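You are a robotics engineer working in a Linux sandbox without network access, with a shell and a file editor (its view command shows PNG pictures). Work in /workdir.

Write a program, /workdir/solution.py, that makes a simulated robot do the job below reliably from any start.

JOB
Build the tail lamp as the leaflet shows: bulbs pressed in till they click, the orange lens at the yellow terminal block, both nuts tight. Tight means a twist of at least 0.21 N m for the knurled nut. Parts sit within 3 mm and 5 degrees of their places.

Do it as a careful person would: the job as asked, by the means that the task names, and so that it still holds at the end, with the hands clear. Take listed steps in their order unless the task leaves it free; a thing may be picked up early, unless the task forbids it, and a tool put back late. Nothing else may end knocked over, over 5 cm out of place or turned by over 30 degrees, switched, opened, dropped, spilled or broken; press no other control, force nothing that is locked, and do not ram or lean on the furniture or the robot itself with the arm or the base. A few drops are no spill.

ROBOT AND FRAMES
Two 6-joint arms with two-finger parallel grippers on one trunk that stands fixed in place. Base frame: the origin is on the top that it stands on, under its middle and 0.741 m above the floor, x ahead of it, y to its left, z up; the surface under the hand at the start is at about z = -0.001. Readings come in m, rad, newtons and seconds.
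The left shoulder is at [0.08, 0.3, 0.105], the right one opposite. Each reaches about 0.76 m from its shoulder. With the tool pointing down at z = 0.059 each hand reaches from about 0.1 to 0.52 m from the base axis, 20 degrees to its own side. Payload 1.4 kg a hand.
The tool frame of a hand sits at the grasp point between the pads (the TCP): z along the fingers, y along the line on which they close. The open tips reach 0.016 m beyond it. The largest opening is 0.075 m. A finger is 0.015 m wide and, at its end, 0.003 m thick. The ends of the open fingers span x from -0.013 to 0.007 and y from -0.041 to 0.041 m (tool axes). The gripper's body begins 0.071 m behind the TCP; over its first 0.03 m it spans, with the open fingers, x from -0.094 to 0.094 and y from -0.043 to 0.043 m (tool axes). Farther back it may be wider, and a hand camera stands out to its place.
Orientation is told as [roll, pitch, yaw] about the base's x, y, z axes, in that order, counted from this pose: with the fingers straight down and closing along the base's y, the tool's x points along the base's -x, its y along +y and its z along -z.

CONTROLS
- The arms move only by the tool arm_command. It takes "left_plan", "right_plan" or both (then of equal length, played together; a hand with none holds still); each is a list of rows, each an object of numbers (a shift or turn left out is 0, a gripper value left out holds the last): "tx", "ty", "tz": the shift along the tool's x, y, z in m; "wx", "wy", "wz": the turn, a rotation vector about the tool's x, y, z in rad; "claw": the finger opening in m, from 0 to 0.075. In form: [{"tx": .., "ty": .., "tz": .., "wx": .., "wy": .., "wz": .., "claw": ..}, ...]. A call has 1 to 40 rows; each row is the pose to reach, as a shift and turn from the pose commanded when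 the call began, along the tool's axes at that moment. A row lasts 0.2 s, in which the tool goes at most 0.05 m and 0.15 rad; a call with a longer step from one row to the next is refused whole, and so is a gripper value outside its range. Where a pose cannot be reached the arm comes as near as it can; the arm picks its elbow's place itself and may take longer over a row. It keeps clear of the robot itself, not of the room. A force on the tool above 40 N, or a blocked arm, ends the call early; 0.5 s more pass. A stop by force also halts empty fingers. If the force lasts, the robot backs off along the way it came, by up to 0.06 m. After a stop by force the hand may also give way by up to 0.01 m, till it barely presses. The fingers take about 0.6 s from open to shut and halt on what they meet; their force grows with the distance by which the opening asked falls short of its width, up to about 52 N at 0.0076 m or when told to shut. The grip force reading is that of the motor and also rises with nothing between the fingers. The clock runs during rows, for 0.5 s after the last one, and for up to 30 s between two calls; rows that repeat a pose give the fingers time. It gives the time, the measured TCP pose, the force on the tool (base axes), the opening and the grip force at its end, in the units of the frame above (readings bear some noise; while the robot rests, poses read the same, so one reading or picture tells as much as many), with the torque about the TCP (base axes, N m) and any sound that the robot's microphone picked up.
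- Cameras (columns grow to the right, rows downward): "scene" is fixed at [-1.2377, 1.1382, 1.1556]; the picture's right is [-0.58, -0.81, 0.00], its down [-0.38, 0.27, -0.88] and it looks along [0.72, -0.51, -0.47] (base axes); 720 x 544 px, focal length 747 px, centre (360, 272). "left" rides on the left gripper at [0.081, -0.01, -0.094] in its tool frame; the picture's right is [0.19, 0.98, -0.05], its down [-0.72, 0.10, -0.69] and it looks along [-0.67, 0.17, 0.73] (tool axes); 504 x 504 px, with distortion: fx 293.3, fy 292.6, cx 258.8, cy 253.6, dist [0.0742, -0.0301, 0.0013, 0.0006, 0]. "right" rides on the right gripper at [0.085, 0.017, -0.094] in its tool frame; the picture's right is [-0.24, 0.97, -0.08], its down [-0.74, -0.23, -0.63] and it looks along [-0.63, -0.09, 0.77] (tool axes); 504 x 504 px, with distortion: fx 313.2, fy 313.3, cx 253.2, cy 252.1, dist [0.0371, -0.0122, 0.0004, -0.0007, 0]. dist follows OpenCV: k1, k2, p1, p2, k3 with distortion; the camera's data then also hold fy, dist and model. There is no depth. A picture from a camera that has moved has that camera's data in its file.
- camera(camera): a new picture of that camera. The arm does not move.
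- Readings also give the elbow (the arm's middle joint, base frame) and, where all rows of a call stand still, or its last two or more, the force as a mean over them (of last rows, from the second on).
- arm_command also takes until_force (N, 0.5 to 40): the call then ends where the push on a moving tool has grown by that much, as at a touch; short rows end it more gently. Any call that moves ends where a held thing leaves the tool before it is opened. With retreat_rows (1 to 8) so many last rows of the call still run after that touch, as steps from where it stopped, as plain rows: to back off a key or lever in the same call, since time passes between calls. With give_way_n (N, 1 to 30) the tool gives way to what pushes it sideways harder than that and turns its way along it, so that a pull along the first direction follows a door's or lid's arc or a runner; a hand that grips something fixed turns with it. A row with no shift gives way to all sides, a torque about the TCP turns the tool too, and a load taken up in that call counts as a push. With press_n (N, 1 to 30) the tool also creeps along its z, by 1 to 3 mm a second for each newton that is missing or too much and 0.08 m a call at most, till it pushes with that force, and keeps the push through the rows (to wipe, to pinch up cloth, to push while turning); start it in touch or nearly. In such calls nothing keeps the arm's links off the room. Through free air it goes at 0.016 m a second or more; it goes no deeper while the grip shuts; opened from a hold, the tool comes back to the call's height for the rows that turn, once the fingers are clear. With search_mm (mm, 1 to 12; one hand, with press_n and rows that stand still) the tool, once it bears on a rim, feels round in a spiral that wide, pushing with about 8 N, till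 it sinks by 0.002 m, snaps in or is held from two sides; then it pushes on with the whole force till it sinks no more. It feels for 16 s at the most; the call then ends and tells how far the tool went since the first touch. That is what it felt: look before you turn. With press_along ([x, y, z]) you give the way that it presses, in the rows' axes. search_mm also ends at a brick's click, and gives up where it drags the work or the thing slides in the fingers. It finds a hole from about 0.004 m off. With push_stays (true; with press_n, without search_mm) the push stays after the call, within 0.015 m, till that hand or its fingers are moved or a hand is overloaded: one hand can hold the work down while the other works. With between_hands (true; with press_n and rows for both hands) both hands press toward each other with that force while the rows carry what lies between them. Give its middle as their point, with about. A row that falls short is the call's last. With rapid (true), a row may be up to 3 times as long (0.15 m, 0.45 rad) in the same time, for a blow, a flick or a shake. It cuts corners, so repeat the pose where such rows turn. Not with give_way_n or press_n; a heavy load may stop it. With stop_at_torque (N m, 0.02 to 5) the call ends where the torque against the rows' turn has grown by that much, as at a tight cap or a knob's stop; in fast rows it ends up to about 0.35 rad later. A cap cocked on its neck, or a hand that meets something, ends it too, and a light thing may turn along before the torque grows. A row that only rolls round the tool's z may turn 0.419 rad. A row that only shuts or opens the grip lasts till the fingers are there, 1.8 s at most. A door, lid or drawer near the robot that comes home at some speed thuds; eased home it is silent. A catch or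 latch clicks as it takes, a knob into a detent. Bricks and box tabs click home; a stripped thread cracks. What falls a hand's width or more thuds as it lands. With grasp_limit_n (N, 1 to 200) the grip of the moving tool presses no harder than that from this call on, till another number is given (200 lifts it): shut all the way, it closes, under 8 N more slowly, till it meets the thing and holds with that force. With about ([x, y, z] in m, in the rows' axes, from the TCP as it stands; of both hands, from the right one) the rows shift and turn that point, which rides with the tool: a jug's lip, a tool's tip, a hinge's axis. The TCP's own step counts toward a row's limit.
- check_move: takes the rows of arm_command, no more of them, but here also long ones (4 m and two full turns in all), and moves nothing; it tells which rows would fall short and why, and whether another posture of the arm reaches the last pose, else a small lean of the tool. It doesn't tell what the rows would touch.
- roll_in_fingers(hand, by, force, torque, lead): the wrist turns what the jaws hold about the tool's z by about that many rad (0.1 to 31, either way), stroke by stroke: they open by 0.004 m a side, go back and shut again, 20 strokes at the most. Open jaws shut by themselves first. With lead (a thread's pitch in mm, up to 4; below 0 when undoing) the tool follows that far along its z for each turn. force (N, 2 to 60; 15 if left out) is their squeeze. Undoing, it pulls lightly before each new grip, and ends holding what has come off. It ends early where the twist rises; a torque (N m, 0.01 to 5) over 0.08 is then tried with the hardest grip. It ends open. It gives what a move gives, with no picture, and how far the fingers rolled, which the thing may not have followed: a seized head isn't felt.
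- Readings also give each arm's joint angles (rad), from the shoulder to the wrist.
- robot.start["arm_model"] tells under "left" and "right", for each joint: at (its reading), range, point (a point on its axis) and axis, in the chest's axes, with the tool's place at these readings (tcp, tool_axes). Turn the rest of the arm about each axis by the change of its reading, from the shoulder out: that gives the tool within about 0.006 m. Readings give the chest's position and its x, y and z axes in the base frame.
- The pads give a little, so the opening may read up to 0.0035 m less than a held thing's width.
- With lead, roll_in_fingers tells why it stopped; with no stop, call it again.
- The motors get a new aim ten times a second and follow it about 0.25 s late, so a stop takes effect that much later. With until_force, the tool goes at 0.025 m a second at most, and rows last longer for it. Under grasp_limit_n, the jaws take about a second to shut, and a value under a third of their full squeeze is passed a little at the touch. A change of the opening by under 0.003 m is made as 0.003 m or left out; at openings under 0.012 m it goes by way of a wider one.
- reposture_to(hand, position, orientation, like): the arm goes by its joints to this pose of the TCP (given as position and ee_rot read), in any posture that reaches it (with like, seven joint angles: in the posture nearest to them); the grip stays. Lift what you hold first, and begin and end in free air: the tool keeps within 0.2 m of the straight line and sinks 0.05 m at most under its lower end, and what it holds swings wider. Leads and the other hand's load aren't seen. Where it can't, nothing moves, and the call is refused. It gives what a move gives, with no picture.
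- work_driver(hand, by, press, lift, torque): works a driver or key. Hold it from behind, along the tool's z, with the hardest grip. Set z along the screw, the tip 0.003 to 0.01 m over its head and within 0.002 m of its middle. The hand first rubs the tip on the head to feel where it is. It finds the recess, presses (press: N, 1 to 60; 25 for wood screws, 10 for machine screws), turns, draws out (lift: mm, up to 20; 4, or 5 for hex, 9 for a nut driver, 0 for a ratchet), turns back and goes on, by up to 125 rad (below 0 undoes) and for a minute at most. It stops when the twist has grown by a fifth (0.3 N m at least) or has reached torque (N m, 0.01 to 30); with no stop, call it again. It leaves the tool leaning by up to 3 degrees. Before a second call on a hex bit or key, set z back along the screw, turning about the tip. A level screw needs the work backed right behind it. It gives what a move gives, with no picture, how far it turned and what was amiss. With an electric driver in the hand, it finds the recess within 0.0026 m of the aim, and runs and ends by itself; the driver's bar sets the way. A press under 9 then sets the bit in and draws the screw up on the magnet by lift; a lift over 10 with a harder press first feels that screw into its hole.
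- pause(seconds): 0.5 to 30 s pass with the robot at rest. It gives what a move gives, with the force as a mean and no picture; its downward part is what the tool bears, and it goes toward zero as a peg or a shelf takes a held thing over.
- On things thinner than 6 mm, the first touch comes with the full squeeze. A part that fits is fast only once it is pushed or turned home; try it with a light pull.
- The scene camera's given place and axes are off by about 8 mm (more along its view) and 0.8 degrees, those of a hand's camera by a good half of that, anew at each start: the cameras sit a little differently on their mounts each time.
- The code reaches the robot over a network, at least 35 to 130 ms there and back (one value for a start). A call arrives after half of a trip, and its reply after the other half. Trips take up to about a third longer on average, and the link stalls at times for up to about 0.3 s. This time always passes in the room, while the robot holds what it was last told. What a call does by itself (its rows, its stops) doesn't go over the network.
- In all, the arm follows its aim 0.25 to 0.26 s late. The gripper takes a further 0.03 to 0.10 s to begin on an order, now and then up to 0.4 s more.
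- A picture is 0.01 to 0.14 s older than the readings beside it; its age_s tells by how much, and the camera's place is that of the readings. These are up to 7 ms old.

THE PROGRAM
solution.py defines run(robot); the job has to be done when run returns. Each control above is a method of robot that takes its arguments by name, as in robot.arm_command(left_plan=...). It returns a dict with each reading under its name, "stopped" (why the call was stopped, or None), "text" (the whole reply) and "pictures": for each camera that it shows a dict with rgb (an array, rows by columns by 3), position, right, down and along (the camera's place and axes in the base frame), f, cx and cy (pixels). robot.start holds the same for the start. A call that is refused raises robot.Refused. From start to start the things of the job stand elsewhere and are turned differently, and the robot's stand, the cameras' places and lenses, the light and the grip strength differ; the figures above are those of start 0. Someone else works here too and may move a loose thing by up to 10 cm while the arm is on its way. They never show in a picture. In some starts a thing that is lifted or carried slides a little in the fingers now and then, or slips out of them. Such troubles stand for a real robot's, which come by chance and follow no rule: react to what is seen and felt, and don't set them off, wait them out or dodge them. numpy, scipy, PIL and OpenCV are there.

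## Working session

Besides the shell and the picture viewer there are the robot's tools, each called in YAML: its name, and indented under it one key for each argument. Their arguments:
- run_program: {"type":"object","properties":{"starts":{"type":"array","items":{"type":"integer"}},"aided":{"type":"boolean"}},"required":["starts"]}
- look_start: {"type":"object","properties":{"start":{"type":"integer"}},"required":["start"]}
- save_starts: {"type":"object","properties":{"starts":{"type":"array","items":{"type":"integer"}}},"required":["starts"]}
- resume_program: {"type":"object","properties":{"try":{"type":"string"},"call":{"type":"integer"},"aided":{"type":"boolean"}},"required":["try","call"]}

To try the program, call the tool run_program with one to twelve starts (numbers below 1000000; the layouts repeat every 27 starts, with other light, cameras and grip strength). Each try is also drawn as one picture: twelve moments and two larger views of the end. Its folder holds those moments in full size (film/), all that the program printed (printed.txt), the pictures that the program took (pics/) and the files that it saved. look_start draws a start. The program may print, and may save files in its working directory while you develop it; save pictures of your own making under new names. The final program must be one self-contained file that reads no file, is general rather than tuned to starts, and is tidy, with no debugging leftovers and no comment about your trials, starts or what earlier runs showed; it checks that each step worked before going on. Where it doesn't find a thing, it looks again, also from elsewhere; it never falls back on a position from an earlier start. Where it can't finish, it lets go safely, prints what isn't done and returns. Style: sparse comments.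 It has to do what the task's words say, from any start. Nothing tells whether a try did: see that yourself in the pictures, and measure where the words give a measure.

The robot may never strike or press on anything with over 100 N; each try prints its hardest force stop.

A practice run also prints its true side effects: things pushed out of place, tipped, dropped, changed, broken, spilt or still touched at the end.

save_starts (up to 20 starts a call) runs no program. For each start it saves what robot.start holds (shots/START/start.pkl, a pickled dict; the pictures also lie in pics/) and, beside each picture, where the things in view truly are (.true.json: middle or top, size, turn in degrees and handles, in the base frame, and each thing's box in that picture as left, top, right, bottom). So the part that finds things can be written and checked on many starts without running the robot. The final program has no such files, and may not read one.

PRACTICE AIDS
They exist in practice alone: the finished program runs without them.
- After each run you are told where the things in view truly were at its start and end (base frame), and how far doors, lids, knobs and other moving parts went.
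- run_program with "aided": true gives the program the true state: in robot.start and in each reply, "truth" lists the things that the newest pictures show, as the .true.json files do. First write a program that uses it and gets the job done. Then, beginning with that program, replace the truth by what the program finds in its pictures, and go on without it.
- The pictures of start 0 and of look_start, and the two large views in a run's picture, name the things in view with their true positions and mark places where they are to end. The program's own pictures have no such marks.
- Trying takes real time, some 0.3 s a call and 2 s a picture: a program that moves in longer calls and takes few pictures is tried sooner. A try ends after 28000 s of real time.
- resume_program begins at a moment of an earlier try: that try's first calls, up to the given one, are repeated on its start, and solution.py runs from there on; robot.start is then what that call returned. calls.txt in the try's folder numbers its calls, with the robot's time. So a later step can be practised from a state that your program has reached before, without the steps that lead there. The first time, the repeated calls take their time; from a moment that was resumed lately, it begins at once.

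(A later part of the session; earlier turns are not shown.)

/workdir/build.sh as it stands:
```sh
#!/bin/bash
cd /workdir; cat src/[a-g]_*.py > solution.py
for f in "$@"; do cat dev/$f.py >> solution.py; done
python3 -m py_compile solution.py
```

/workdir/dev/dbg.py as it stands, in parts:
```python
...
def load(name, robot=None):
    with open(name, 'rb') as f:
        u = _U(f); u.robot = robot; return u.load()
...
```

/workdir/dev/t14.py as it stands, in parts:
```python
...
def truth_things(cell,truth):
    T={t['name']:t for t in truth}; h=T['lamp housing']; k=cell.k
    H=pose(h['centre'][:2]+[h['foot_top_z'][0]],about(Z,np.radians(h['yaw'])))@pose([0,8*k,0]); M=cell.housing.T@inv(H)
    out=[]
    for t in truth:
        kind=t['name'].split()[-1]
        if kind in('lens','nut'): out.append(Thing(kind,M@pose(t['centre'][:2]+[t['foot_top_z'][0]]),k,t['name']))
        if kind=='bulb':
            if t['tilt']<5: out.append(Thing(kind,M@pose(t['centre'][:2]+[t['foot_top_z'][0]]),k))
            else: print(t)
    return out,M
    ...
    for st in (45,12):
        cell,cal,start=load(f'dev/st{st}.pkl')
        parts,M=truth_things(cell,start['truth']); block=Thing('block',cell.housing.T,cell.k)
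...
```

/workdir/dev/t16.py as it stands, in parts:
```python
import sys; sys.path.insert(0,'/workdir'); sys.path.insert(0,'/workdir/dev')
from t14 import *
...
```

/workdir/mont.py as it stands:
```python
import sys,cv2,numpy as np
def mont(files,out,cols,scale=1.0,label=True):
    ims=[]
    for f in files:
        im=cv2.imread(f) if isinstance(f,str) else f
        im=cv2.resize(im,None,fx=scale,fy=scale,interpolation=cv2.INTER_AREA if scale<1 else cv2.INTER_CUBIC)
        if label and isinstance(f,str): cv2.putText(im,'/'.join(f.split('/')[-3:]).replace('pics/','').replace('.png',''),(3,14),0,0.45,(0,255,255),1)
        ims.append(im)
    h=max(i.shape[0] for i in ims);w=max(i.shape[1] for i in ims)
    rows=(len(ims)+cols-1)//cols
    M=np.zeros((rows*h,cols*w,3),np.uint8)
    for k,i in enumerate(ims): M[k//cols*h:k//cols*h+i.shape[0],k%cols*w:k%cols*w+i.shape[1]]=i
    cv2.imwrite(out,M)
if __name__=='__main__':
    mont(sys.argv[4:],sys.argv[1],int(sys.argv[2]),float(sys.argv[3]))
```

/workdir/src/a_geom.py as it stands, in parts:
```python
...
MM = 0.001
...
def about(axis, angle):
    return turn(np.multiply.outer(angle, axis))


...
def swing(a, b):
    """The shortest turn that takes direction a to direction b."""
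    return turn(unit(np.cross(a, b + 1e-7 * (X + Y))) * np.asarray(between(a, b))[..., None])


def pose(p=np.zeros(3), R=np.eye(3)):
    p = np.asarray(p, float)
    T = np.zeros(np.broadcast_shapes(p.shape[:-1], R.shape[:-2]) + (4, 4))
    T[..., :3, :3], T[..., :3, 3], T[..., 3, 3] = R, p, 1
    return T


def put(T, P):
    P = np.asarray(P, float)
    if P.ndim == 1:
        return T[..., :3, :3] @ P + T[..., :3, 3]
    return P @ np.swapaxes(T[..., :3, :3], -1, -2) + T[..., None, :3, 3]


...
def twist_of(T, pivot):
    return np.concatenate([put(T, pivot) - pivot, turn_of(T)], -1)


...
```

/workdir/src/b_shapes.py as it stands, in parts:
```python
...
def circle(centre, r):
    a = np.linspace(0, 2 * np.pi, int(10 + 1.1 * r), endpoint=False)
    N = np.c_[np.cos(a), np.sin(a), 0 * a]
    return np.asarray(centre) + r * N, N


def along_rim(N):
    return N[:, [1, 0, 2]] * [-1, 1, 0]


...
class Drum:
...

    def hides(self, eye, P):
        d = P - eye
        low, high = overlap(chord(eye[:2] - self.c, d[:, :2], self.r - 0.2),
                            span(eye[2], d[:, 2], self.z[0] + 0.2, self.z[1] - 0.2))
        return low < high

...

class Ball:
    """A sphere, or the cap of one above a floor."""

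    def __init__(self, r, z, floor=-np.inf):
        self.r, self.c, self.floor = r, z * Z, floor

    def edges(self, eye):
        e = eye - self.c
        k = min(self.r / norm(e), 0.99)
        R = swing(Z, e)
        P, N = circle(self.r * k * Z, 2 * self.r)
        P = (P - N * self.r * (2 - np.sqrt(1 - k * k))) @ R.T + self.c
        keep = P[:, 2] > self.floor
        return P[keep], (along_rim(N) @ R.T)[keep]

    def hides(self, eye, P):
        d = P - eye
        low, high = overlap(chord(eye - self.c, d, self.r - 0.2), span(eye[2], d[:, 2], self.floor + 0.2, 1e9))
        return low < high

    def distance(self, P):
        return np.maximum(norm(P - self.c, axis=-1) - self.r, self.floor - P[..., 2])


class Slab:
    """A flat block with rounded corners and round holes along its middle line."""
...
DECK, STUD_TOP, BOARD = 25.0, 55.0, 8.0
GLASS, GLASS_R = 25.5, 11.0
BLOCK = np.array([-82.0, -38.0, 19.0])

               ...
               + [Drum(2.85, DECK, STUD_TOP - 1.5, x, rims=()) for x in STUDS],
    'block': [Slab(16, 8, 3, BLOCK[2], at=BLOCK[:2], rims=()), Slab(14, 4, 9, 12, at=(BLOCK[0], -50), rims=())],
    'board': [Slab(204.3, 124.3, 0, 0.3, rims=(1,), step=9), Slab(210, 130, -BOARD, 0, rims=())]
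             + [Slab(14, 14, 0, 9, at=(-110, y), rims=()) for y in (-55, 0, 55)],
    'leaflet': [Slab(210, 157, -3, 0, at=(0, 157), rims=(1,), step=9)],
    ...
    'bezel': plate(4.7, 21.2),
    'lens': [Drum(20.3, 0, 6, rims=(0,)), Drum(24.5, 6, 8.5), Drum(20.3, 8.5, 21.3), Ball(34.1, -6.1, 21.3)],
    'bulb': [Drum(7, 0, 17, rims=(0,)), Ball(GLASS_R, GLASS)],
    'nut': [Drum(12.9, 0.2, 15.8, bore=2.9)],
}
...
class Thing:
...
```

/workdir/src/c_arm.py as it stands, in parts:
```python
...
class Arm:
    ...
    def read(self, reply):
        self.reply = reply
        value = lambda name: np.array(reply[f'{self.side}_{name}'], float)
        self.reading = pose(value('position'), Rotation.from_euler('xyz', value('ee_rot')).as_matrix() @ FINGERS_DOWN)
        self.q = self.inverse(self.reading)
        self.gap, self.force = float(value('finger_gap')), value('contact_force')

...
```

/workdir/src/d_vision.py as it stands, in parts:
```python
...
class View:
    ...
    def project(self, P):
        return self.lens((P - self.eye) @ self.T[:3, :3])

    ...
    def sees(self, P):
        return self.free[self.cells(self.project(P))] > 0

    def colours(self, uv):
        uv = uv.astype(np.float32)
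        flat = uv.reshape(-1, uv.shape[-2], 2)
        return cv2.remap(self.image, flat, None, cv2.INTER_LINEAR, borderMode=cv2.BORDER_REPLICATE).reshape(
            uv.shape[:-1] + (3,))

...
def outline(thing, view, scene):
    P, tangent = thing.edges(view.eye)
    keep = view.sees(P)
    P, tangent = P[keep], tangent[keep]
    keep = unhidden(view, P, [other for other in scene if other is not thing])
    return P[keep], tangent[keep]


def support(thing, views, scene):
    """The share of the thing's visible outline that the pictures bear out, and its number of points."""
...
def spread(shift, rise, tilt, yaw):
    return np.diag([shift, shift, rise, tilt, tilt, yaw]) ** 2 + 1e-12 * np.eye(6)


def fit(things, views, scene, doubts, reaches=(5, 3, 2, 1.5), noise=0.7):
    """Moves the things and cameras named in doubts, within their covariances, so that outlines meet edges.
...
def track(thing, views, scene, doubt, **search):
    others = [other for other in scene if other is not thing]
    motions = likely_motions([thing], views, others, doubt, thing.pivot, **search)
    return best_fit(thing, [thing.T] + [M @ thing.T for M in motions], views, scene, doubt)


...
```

View /workdir/v/a.png

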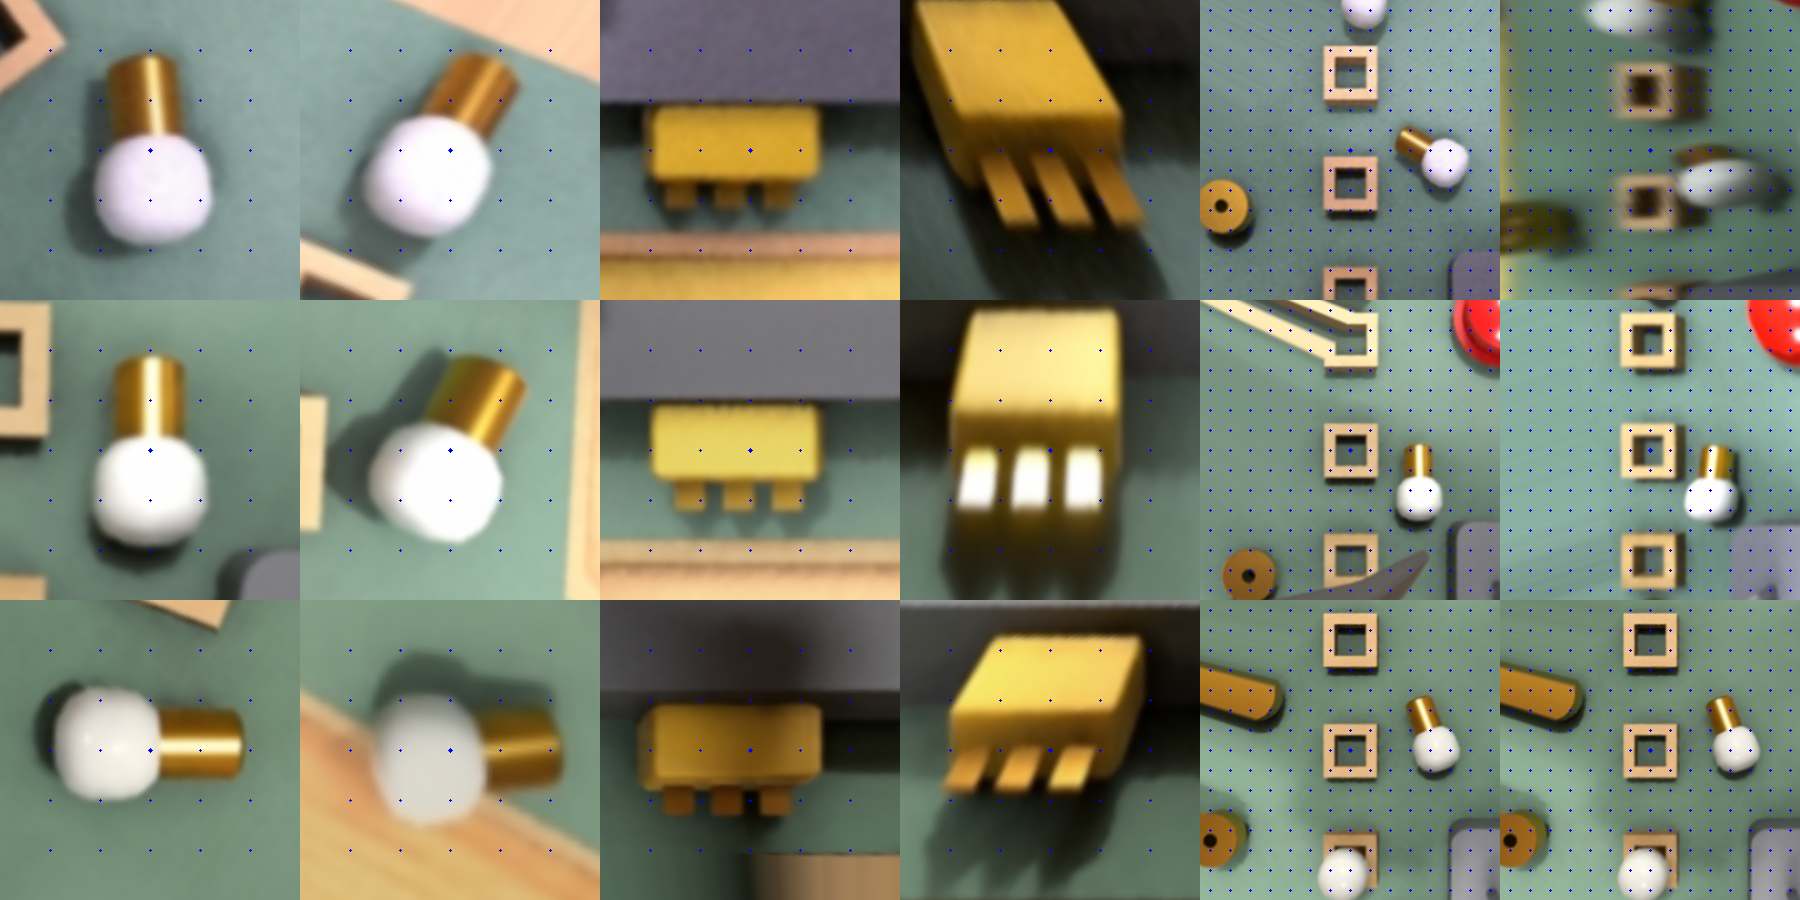

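```bash
cd /workdir && python3 - <<'E'
p='src/b_shapes.py'; s=open(p).read()
a=s.index("class Ball:"); b=s.index("    def hides(self, eye, P):",a)
s=s[:a]+'''class Ball:
    """A sphere or the cap of one above a floor; with some fullness its outline is that of a barrel."""

    def __init__(self, r, z, floor=-np.inf, fullness=0.0):
        self.r, self.c, self.floor, self.fullness = r, z * Z, floor, fullness

    def edges(self, eye):
        e = eye - self.c
        k = min(self.r / norm(e), 0.99)
        R, N = swing(Z, e), circle(0 * Z, 2 * self.r)[1]
        n = (N * np.sqrt(1 - k * k) + k * Z) @ R.T
        parts = np.c_[norm(n[:, :2], axis=1), np.abs(n[:, 2])] + 1e-9
        power = 2 - self.fullness
        gain = (parts / norm(parts, power, axis=1, keepdims=True)) ** (power - 1) / parts
        P = self.c + self.r * n * gain[:, [0, 0, 1]]
        keep = P[:, 2] > self.floor
        return P[keep], (along_rim(N) @ R.T)[keep]

'''+s[b:]
s=s.replace("GLASS, GLASS_R = 25.5, 11.0","GLASS, GLASS_R = 25.7, 11.0")
s=s.replace("BLOCK = np.array([-82.0, -38.0, 19.0])","BLOCK = np.array([-82.5, -38.0, 20.0])")
s=s.replace("Slab(16, 8, 3, BLOCK[2], at=BLOCK[:2], rims=()), Slab(14, 4, 9, 12, at=(BLOCK[0], -50), rims=())","Slab(16.5, 8, 3, BLOCK[2], at=BLOCK[:2], rims=()), Slab(13, 3, 9, 12, at=(BLOCK[0], -49), rims=())")
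s=s.replace("Slab(14, 14, 0, 9, at=(-110, y), rims=())","Slab(13.5, 13.5, 0, 9, at=(-110, y), rims=(1,))")
s=s.replace("[Drum(20.3, 0, 6, rims=(0,)), Drum(24.5, 6, 8.5), Drum(20.3, 8.5, 21.3), Ball(34.1, -6.1, 21.3)]","[Drum(20.3, 0, 6.5, rims=(0,)), Drum(24.5, 6.5, 9), Drum(20.5, 9, 22), Ball(38, -10, 22)]")
s=s.replace("[Drum(7, 0, 17, rims=(0,)), Ball(GLASS_R, GLASS)]","[Drum(7, 0, 16, rims=(0,)), Ball(GLASS_R, GLASS, fullness=0.3)]")
s=s.replace("[Drum(12.9, 0.2, 15.8, bore=2.9)]","[Drum(8, 0, 5.5, rims=(0,)), Drum(13, 5.5, 16, bore=2.8)]")
open(p,'w').write(s)
E
./build.sh dbg r_cal; cat > dev/t17.py <<'E'
import sys; sys.path.insert(0,'/workdir'); sys.path.insert(0,'/workdir/dev')
from t14 import *
ims=[]
for st in (4,33,12,45):
    cell,cal,start=load(f'dev/st{st}.pkl'); k=cell.k
    parts,M=truth_things(cell,start['truth'])
    t=[t for t in start['truth'] if 'leaf' in t['name']][0]
    F=M@pose(t['centre'][:2]+[t['foot_top_z'][0]],about(Z,np.radians(t['yaw'])))@pose([0,-.0965,0])
    L=Thing('leaflet',F@pose(R=about(X,np.radians(56))),MM)
    V=sorted(cal.views,key=lambda v:-len(outline(L,v,[])[0]))[:16]
    track(L,V,[],spread(.008,.003,.04,.01)); fit([L],V,[],{L:spread(.008,.003,.04,.01)})
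    print('leaf',support(L,V,[]),twist_of(inv(F)@L.T,0*Z)*1e3)
    G=put(L.T,(np.arange(-240,240,1.)[None,:,None]*X+np.arange(340,-30,-1.)[:,None,None]*Y).reshape(-1,3)*MM).reshape(370,480,3)
    num=0;den=0
    for v in cal.views:
        w=(v.sees(G)&((G-v.eye)@v.T[:3,2]>.05))/norm(G-v.eye,axis=-1)**8; num=num+w[...,None]*v.colours(v.project(G)); den=den+w[...,None]
    im=np.uint8(num/(den+1e-9))[...,::-1].copy(); cv2.rectangle(im,(30,26),(450,340),(255,0,0)); ims.append(im)
mont(ims,'v/a.png',2,1.6)
E
OMP_NUM_THREADS=1 python3 dev/t17.py | grep leaf
```

```text
leaf (np.float32(0.78328764), 1143) [  -2.06   -2.78    3.09 1006.59    2.52    1.12]
leaf (np.float32(0.82930905), 1445) [  -0.52   -3.48    3.46 1007.86    6.05    9.31]
leaf (np.float32(0.86231214), 1474) [  -1.92    5.1    -0.18 1033.02   38.21   31.88]
leaf (np.float32(0.9367445), 999) [   2.12   -1.77    2.71 1051.61    0.9     1.94]
```

View /workdir/v/a.png

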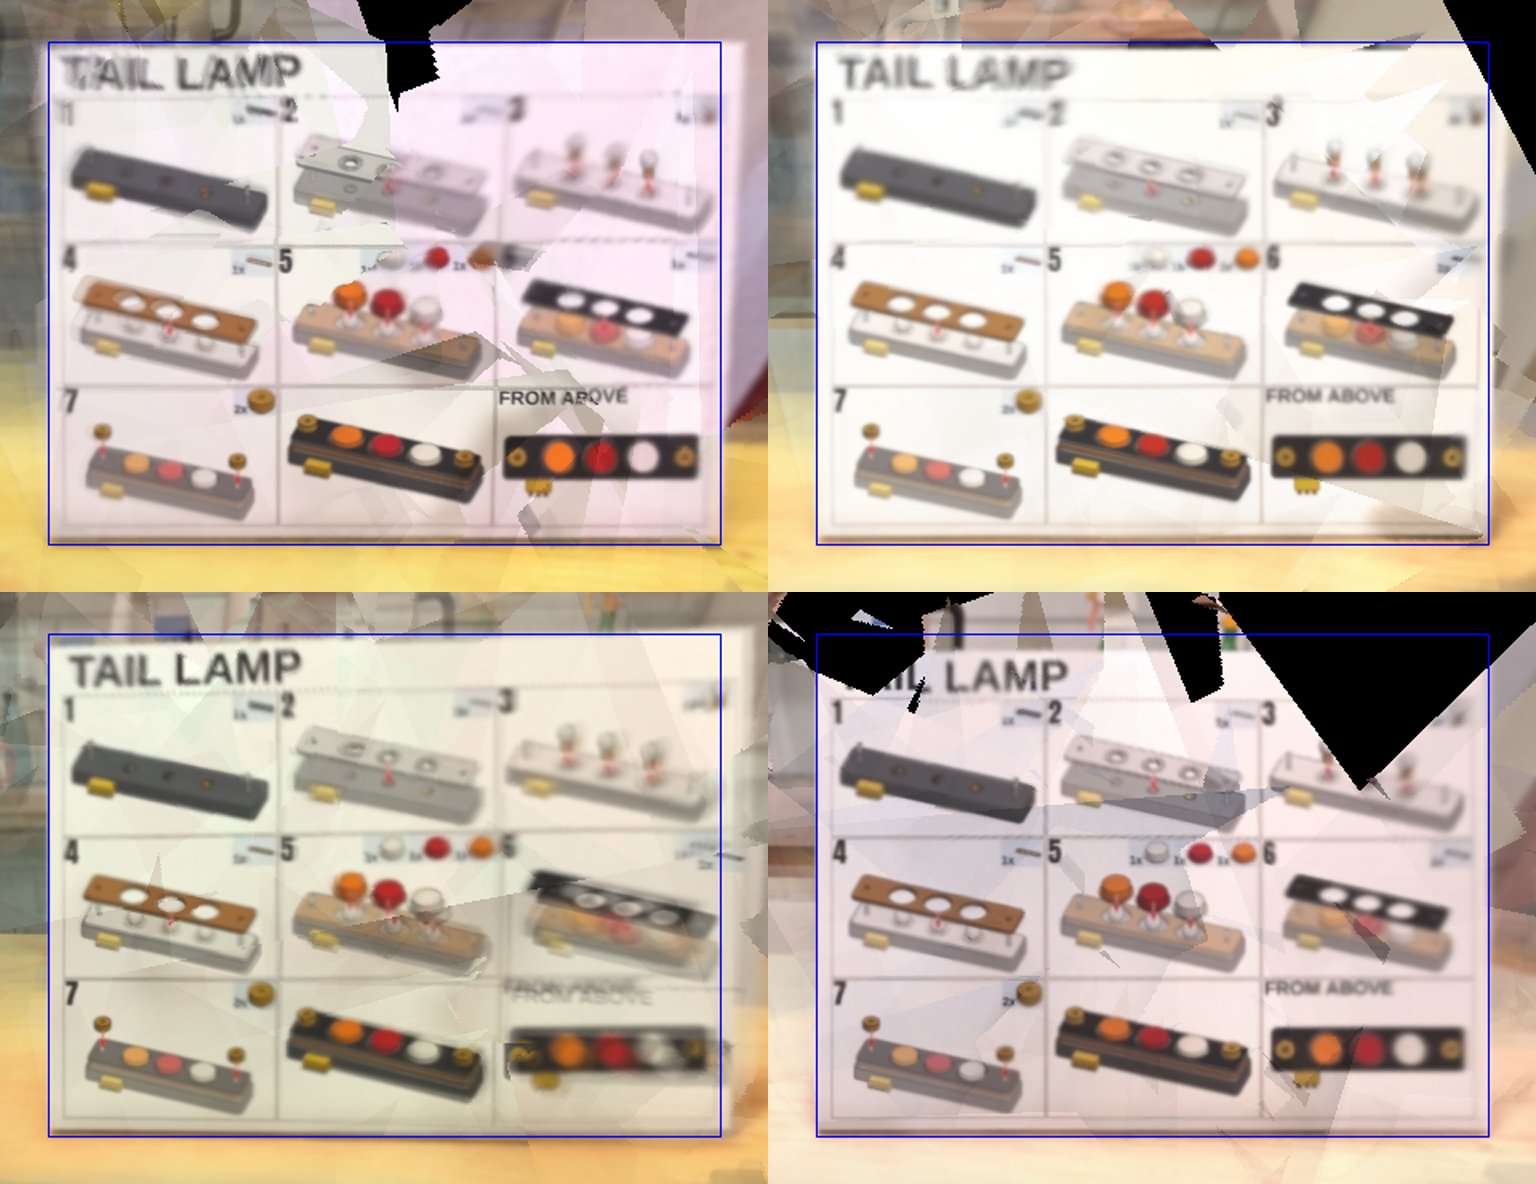

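save_starts:
  starts: [100,101,102,103,104,105,106,107,108,109,110,111,112,113,114,115,116,117,118,119]

```text
shots/100: start.pkl, pics/000_scene.true.json, pics/000_right.true.json, pics/000_left.true.json
shots/101: start.pkl, pics/000_scene.true.json, pics/000_right.true.json, pics/000_left.true.json
shots/102: start.pkl, pics/000_scene.true.json, pics/000_right.true.json, pics/000_left.true.json
shots/103: start.pkl, pics/000_scene.true.json, pics/000_right.true.json, pics/000_left.true.json
shots/104: start.pkl, pics/000_scene.true.json, pics/000_right.true.json, pics/000_left.true.json
shots/105: start.pkl, pics/000_scene.true.json, pics/000_right.true.json, pics/000_left.true.json
shots/106: start.pkl, pics/000_scene.true.json, pics/000_right.true.json, pics/000_left.true.json
shots/107: start.pkl, pics/000_scene.true.json, pics/000_right.true.json, pics/000_left.true.json
shots/108: start.pkl, pics/000_scene.true.json, pics/000_right.true.json, pics/000_left.true.json
shots/109: start.pkl, pics/000_scene.true.json, pics/000_right.true.json, pics/000_left.true.json
shots/110: start.pkl, pics/000_scene.true.json, pics/000_right.true.json, pics/000_left.true.json
shots/111: start.pkl, pics/000_scene.true.json, pics/000_right.true.json, pics/000_left.true.json
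shots/112: start.pkl, pics/000_scene.true.json, pics/000_right.true.json, pics/000_left.true.json
shots/113: start.pkl, pics/000_scene.true.json, pics/000_right.true.json, pics/000_left.true.json
shots/114: start.pkl, pics/000_scene.true.json, pics/000_right.true.json, pics/000_left.true.json
shots/115: start.pkl, pics/000_scene.true.json, pics/000_right.true.json, pics/000_left.true.json
shots/116: start.pkl, pics/000_scene.true.json, pics/000_right.true.json, pics/000_left.true.json
shots/117: start.pkl, pics/000_scene.true.json, pics/000_right.true.json, pics/000_left.true.json
shots/118: start.pkl, pics/000_scene.true.json, pics/000_right.true.json, pics/000_left.true.json
shots/119: start.pkl, pics/000_scene.true.json, pics/000_right.true.json, pics/000_left.true.json
```

save_starts:
  starts: [120,121,122,123,124,125,126,127,128,129,130,131,132,133,134,135,136,137,138,139]

```text
shots/120: start.pkl, pics/000_scene.true.json, pics/000_right.true.json, pics/000_left.true.json
shots/121: start.pkl, pics/000_scene.true.json, pics/000_right.true.json, pics/000_left.true.json
shots/122: start.pkl, pics/000_scene.true.json, pics/000_right.true.json, pics/000_left.true.json
shots/123: start.pkl, pics/000_scene.true.json, pics/000_right.true.json, pics/000_left.true.json
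shots/124: start.pkl, pics/000_scene.true.json, pics/000_right.true.json, pics/000_left.true.json
shots/125: start.pkl, pics/000_scene.true.json, pics/000_right.true.json, pics/000_left.true.json
shots/126: start.pkl, pics/000_scene.true.json, pics/000_right.true.json, pics/000_left.true.json
shots/127: start.pkl, pics/000_scene.true.json, pics/000_right.true.json, pics/000_left.true.json
shots/128: start.pkl, pics/000_scene.true.json, pics/000_right.true.json, pics/000_left.true.json
shots/129: start.pkl, pics/000_scene.true.json, pics/000_right.true.json, pics/000_left.true.json
shots/130: start.pkl, pics/000_scene.true.json, pics/000_right.true.json, pics/000_left.true.json
shots/131: start.pkl, pics/000_scene.true.json, pics/000_right.true.json, pics/000_left.true.json
shots/132: start.pkl, pics/000_scene.true.json, pics/000_right.true.json, pics/000_left.true.json
shots/133: start.pkl, pics/000_scene.true.json, pics/000_right.true.json, pics/000_left.true.json
shots/134: start.pkl, pics/000_scene.true.json, pics/000_right.true.json, pics/000_left.true.json
shots/135: start.pkl, pics/000_scene.true.json, pics/000_right.true.json, pics/000_left.true.json
shots/136: start.pkl, pics/000_scene.true.json, pics/000_right.true.json, pics/000_left.true.json
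shots/137: start.pkl, pics/000_scene.true.json, pics/000_right.true.json, pics/000_left.true.json
shots/138: start.pkl, pics/000_scene.true.json, pics/000_right.true.json, pics/000_left.true.json
shots/139: start.pkl, pics/000_scene.true.json, pics/000_right.true.json, pics/000_left.true.json
```

save_starts:
  starts: [140,141,142,143,144,145,146,147,148,149,150,151,152,153,154,155,156,157,158,159]

```text
shots/140: start.pkl, pics/000_scene.true.json, pics/000_right.true.json, pics/000_left.true.json
shots/141: start.pkl, pics/000_scene.true.json, pics/000_right.true.json, pics/000_left.true.json
shots/142: start.pkl, pics/000_scene.true.json, pics/000_right.true.json, pics/000_left.true.json
shots/143: start.pkl, pics/000_scene.true.json, pics/000_right.true.json, pics/000_left.true.json
shots/144: start.pkl, pics/000_scene.true.json, pics/000_right.true.json, pics/000_left.true.json
shots/145: start.pkl, pics/000_scene.true.json, pics/000_right.true.json, pics/000_left.true.json
shots/146: start.pkl, pics/000_scene.true.json, pics/000_right.true.json, pics/000_left.true.json
shots/147: start.pkl, pics/000_scene.true.json, pics/000_right.true.json, pics/000_left.true.json
shots/148: start.pkl, pics/000_scene.true.json, pics/000_right.true.json, pics/000_left.true.json
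shots/149: start.pkl, pics/000_scene.true.json, pics/000_right.true.json, pics/000_left.true.json
shots/150: start.pkl, pics/000_scene.true.json, pics/000_right.true.json, pics/000_left.true.json
shots/151: start.pkl, pics/000_scene.true.json, pics/000_right.true.json, pics/000_left.true.json
shots/152: start.pkl, pics/000_scene.true.json, pics/000_right.true.json, pics/000_left.true.json
shots/153: start.pkl, pics/000_scene.true.json, pics/000_right.true.json, pics/000_left.true.json
shots/154: start.pkl, pics/000_scene.true.json, pics/000_right.true.json, pics/000_left.true.json
shots/155: start.pkl, pics/000_scene.true.json, pics/000_right.true.json, pics/000_left.true.json
shots/156: start.pkl, pics/000_scene.true.json, pics/000_right.true.json, pics/000_left.true.json
shots/157: start.pkl, pics/000_scene.true.json, pics/000_right.true.json, pics/000_left.true.json
shots/158: start.pkl, pics/000_scene.true.json, pics/000_right.true.json, pics/000_left.true.json
shots/159: start.pkl, pics/000_scene.true.json, pics/000_right.true.json, pics/000_left.true.json
```

```bash
cd /workdir && cat > dev/stats.py <<'E'
import json,numpy as np,collections,cv2
np.set_printoptions(suppress=True,precision=3,linewidth=200)
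A=collections.defaultdict(list); im=np.full((900,1300,3),255,np.uint8)
for s in list(range(30))+list(range(100,160)):
    th={}
    for c in ['scene','left','right']:
        for t in json.load(open(f'shots/{s}/pics/000_{c}.true.json'))['things']: th.setdefault((t['name'],tuple(t['centre'])),t)
    B=[t for t in th.values() if t['name']=='lamp board']
    if not B: print('no board',s); continue
    B=B[0]; k=B['size'][0]/.42; a=np.radians(B['yaw']); R=np.array([[np.cos(a),-np.sin(a)],[np.sin(a),np.cos(a)]])
    for t in th.values():
        l=(np.array(t['centre'][:2])-B['centre'][:2])@R/k*1e3
        A[t['name']].append([s,*t['centre'],*l,(t['yaw']-B['yaw']+90)%180-90,t['tilt'],np.hypot(t['centre'][0]-.06,t['centre'][1]-.3),np.hypot(t['centre'][0]-.06,t['centre'][1]+.3),t['yaw']])
        col={'lens':(0,0,255),'bulb':(255,0,0),'nut':(0,150,150),'housing':(0,0,0),'plate':(150,150,150),'gasket':(0,128,255),'bezel':(0,160,0)}.get(t['name'].split()[-1])
        if col: cv2.circle(im,(int(700-t['centre'][1]*1200),int(800-t['centre'][0]*1200)),4,col,-1 if t['tilt']<5 else 1)
for y in(.3,-.3):
    for r in(.05,.46): cv2.circle(im,(int(700-y*1200),int(800-72)),int(r*1200),(0,0,0))
cv2.imwrite('v/a.png',im)
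for n,v in A.items():
    v=np.array(v); print(n,len(v)); print('  min',v.min(0)[1:]); print('  max',v.max(0)[1:]); 
    if n!='push-in bulb': print('  tilted',[(int(r[0]),int(r[7])) for r in v if r[7]>1])
    else: print(collections.Counter(v[:,7].astype(int).tolist()))
E
python3 dev/stats.py | head -60
```

```text
lamp housing 90
  min [  0.204   0.103   0.026  69.321 -73.995   0.      0.      0.17    0.447 -96.   ]
  max [  0.282   0.252   0.037  71.138 -72.144   0.      0.      0.29    0.584 -84.   ]
  tilted []
reflector plate 90
  min [  0.199  -0.333   0.011 468.09  -85.932   0.      0.      0.525   0.139 -96.   ]
  max [  0.3    -0.179   0.02  545.722 -64.849   0.      0.      0.654   0.248 -84.   ]
  tilted []
cork gasket 90
  min [  0.28   -0.344   0.012 466.584  -1.601  -3.      0.      0.552   0.221 -94.   ]
  max [  0.373  -0.172   0.02  545.797   9.802   4.      0.      0.689   0.326  96.   ]
  tilted []
lamp bezel 90
  min [   0.356   -0.348    0.01   469.658   71.774  -15.       0.       0.591    0.296 -101.   ]
  max [  0.461  -0.169   0.019 541.823 110.947   4.      7.      0.725   0.405  96.   ]
  tilted [(0, 7), (27, 7), (108, 7), (135, 7)]
orange lens 81
  min [   0.301   -0.002    0.013  -50.699    4.955  -89.       0.       0.259    0.41  -177.   ]
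  max [  0.45    0.339   0.022 199.086 117.142  89.      0.      0.417   0.72  176.   ]
  tilted []
red lens 86
  min [   0.305    0.004    0.01   -72.434   16.989  -87.       0.       0.245    0.439 -168.   ]
  max [  0.477   0.308   0.022 196.315 144.864  89.     16.      0.434   0.713 180.   ]
  tilted [(7, 16), (8, 15), (10, 15), (115, 16), (116, 15), (118, 15), (142, 16), (143, 15), (145, 15)]
white lens 90
  min [   0.31    -0.006    0.013  -76.464   10.97   -86.       0.       0.288    0.424 -173.   ]
  max [  0.456   0.269   0.022 180.645 110.501  84.      0.      0.448   0.693 167.   ]
  tilted []
push-in bulb 236
  min [   0.195    0.231    0.003 -166.52   -83.291  -90.       0.       0.155    0.617 -178.   ]
  max [  0.548   0.455   0.027 -44.954 183.611  86.     98.      0.49    0.83  175.   ]
Counter({80: 134, 0: 88, 57: 8, 78: 3, 98: 3})
knurled nut 154
  min [   0.197    0.343    0.001 -236.632 -105.042  -87.       0.       0.17     0.683 -170.   ]
  max [   0.456    0.499    0.016 -132.203  145.906   86.      10.       0.418    0.865  175.   ]
  tilted [(5, 10), (7, 10), (113, 10), (115, 10), (140, 10), (142, 10)]
lamp board 90
  min [  0.269   0.163   0.      0.      0.      0.      0.      0.211   0.537 -96.   ]
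  max [  0.361   0.33    0.008   0.      0.      0.      0.      0.318   0.683 -84.   ]
  tilted []
plate board 90
  min [  0.274  -0.34    0.    469.257  -4.169   0.      0.      0.552   0.214 -96.   ]
  max [  0.37   -0.174   0.008 544.944   4.126   0.      0.      0.684   0.32  -84.   ]
  tilted []
tail lamp leaflet 90
  min [  0.567  -0.085   0.123 147.318 267.789  -2.      0.      0.566   0.579 -97.   ]
  max [  0.635   0.156   0.133 263.605 315.212   3.      0.      0.677   0.721 -84.   ]
  tilted []
pickup board 5
  min [  0.311  -0.042  -0.245 188.491  13.707   0.      0.      0.351   0.373 -95.   ]
  max [  0.363   0.093  -0.239 227.753  22.023   1.      0.      0.436   0.491 -84.   ]
  tilted []
engine hood 1
  min [   0.151    0.421   -0.222 -163.853 -103.148    0.       0.       0.151    0.727  -84.   ]
  max [   0.151    0.421   -0.222 -163.853 -103.148    0.       0.       0.151    0.727  -84.   ]
  tilted []
```

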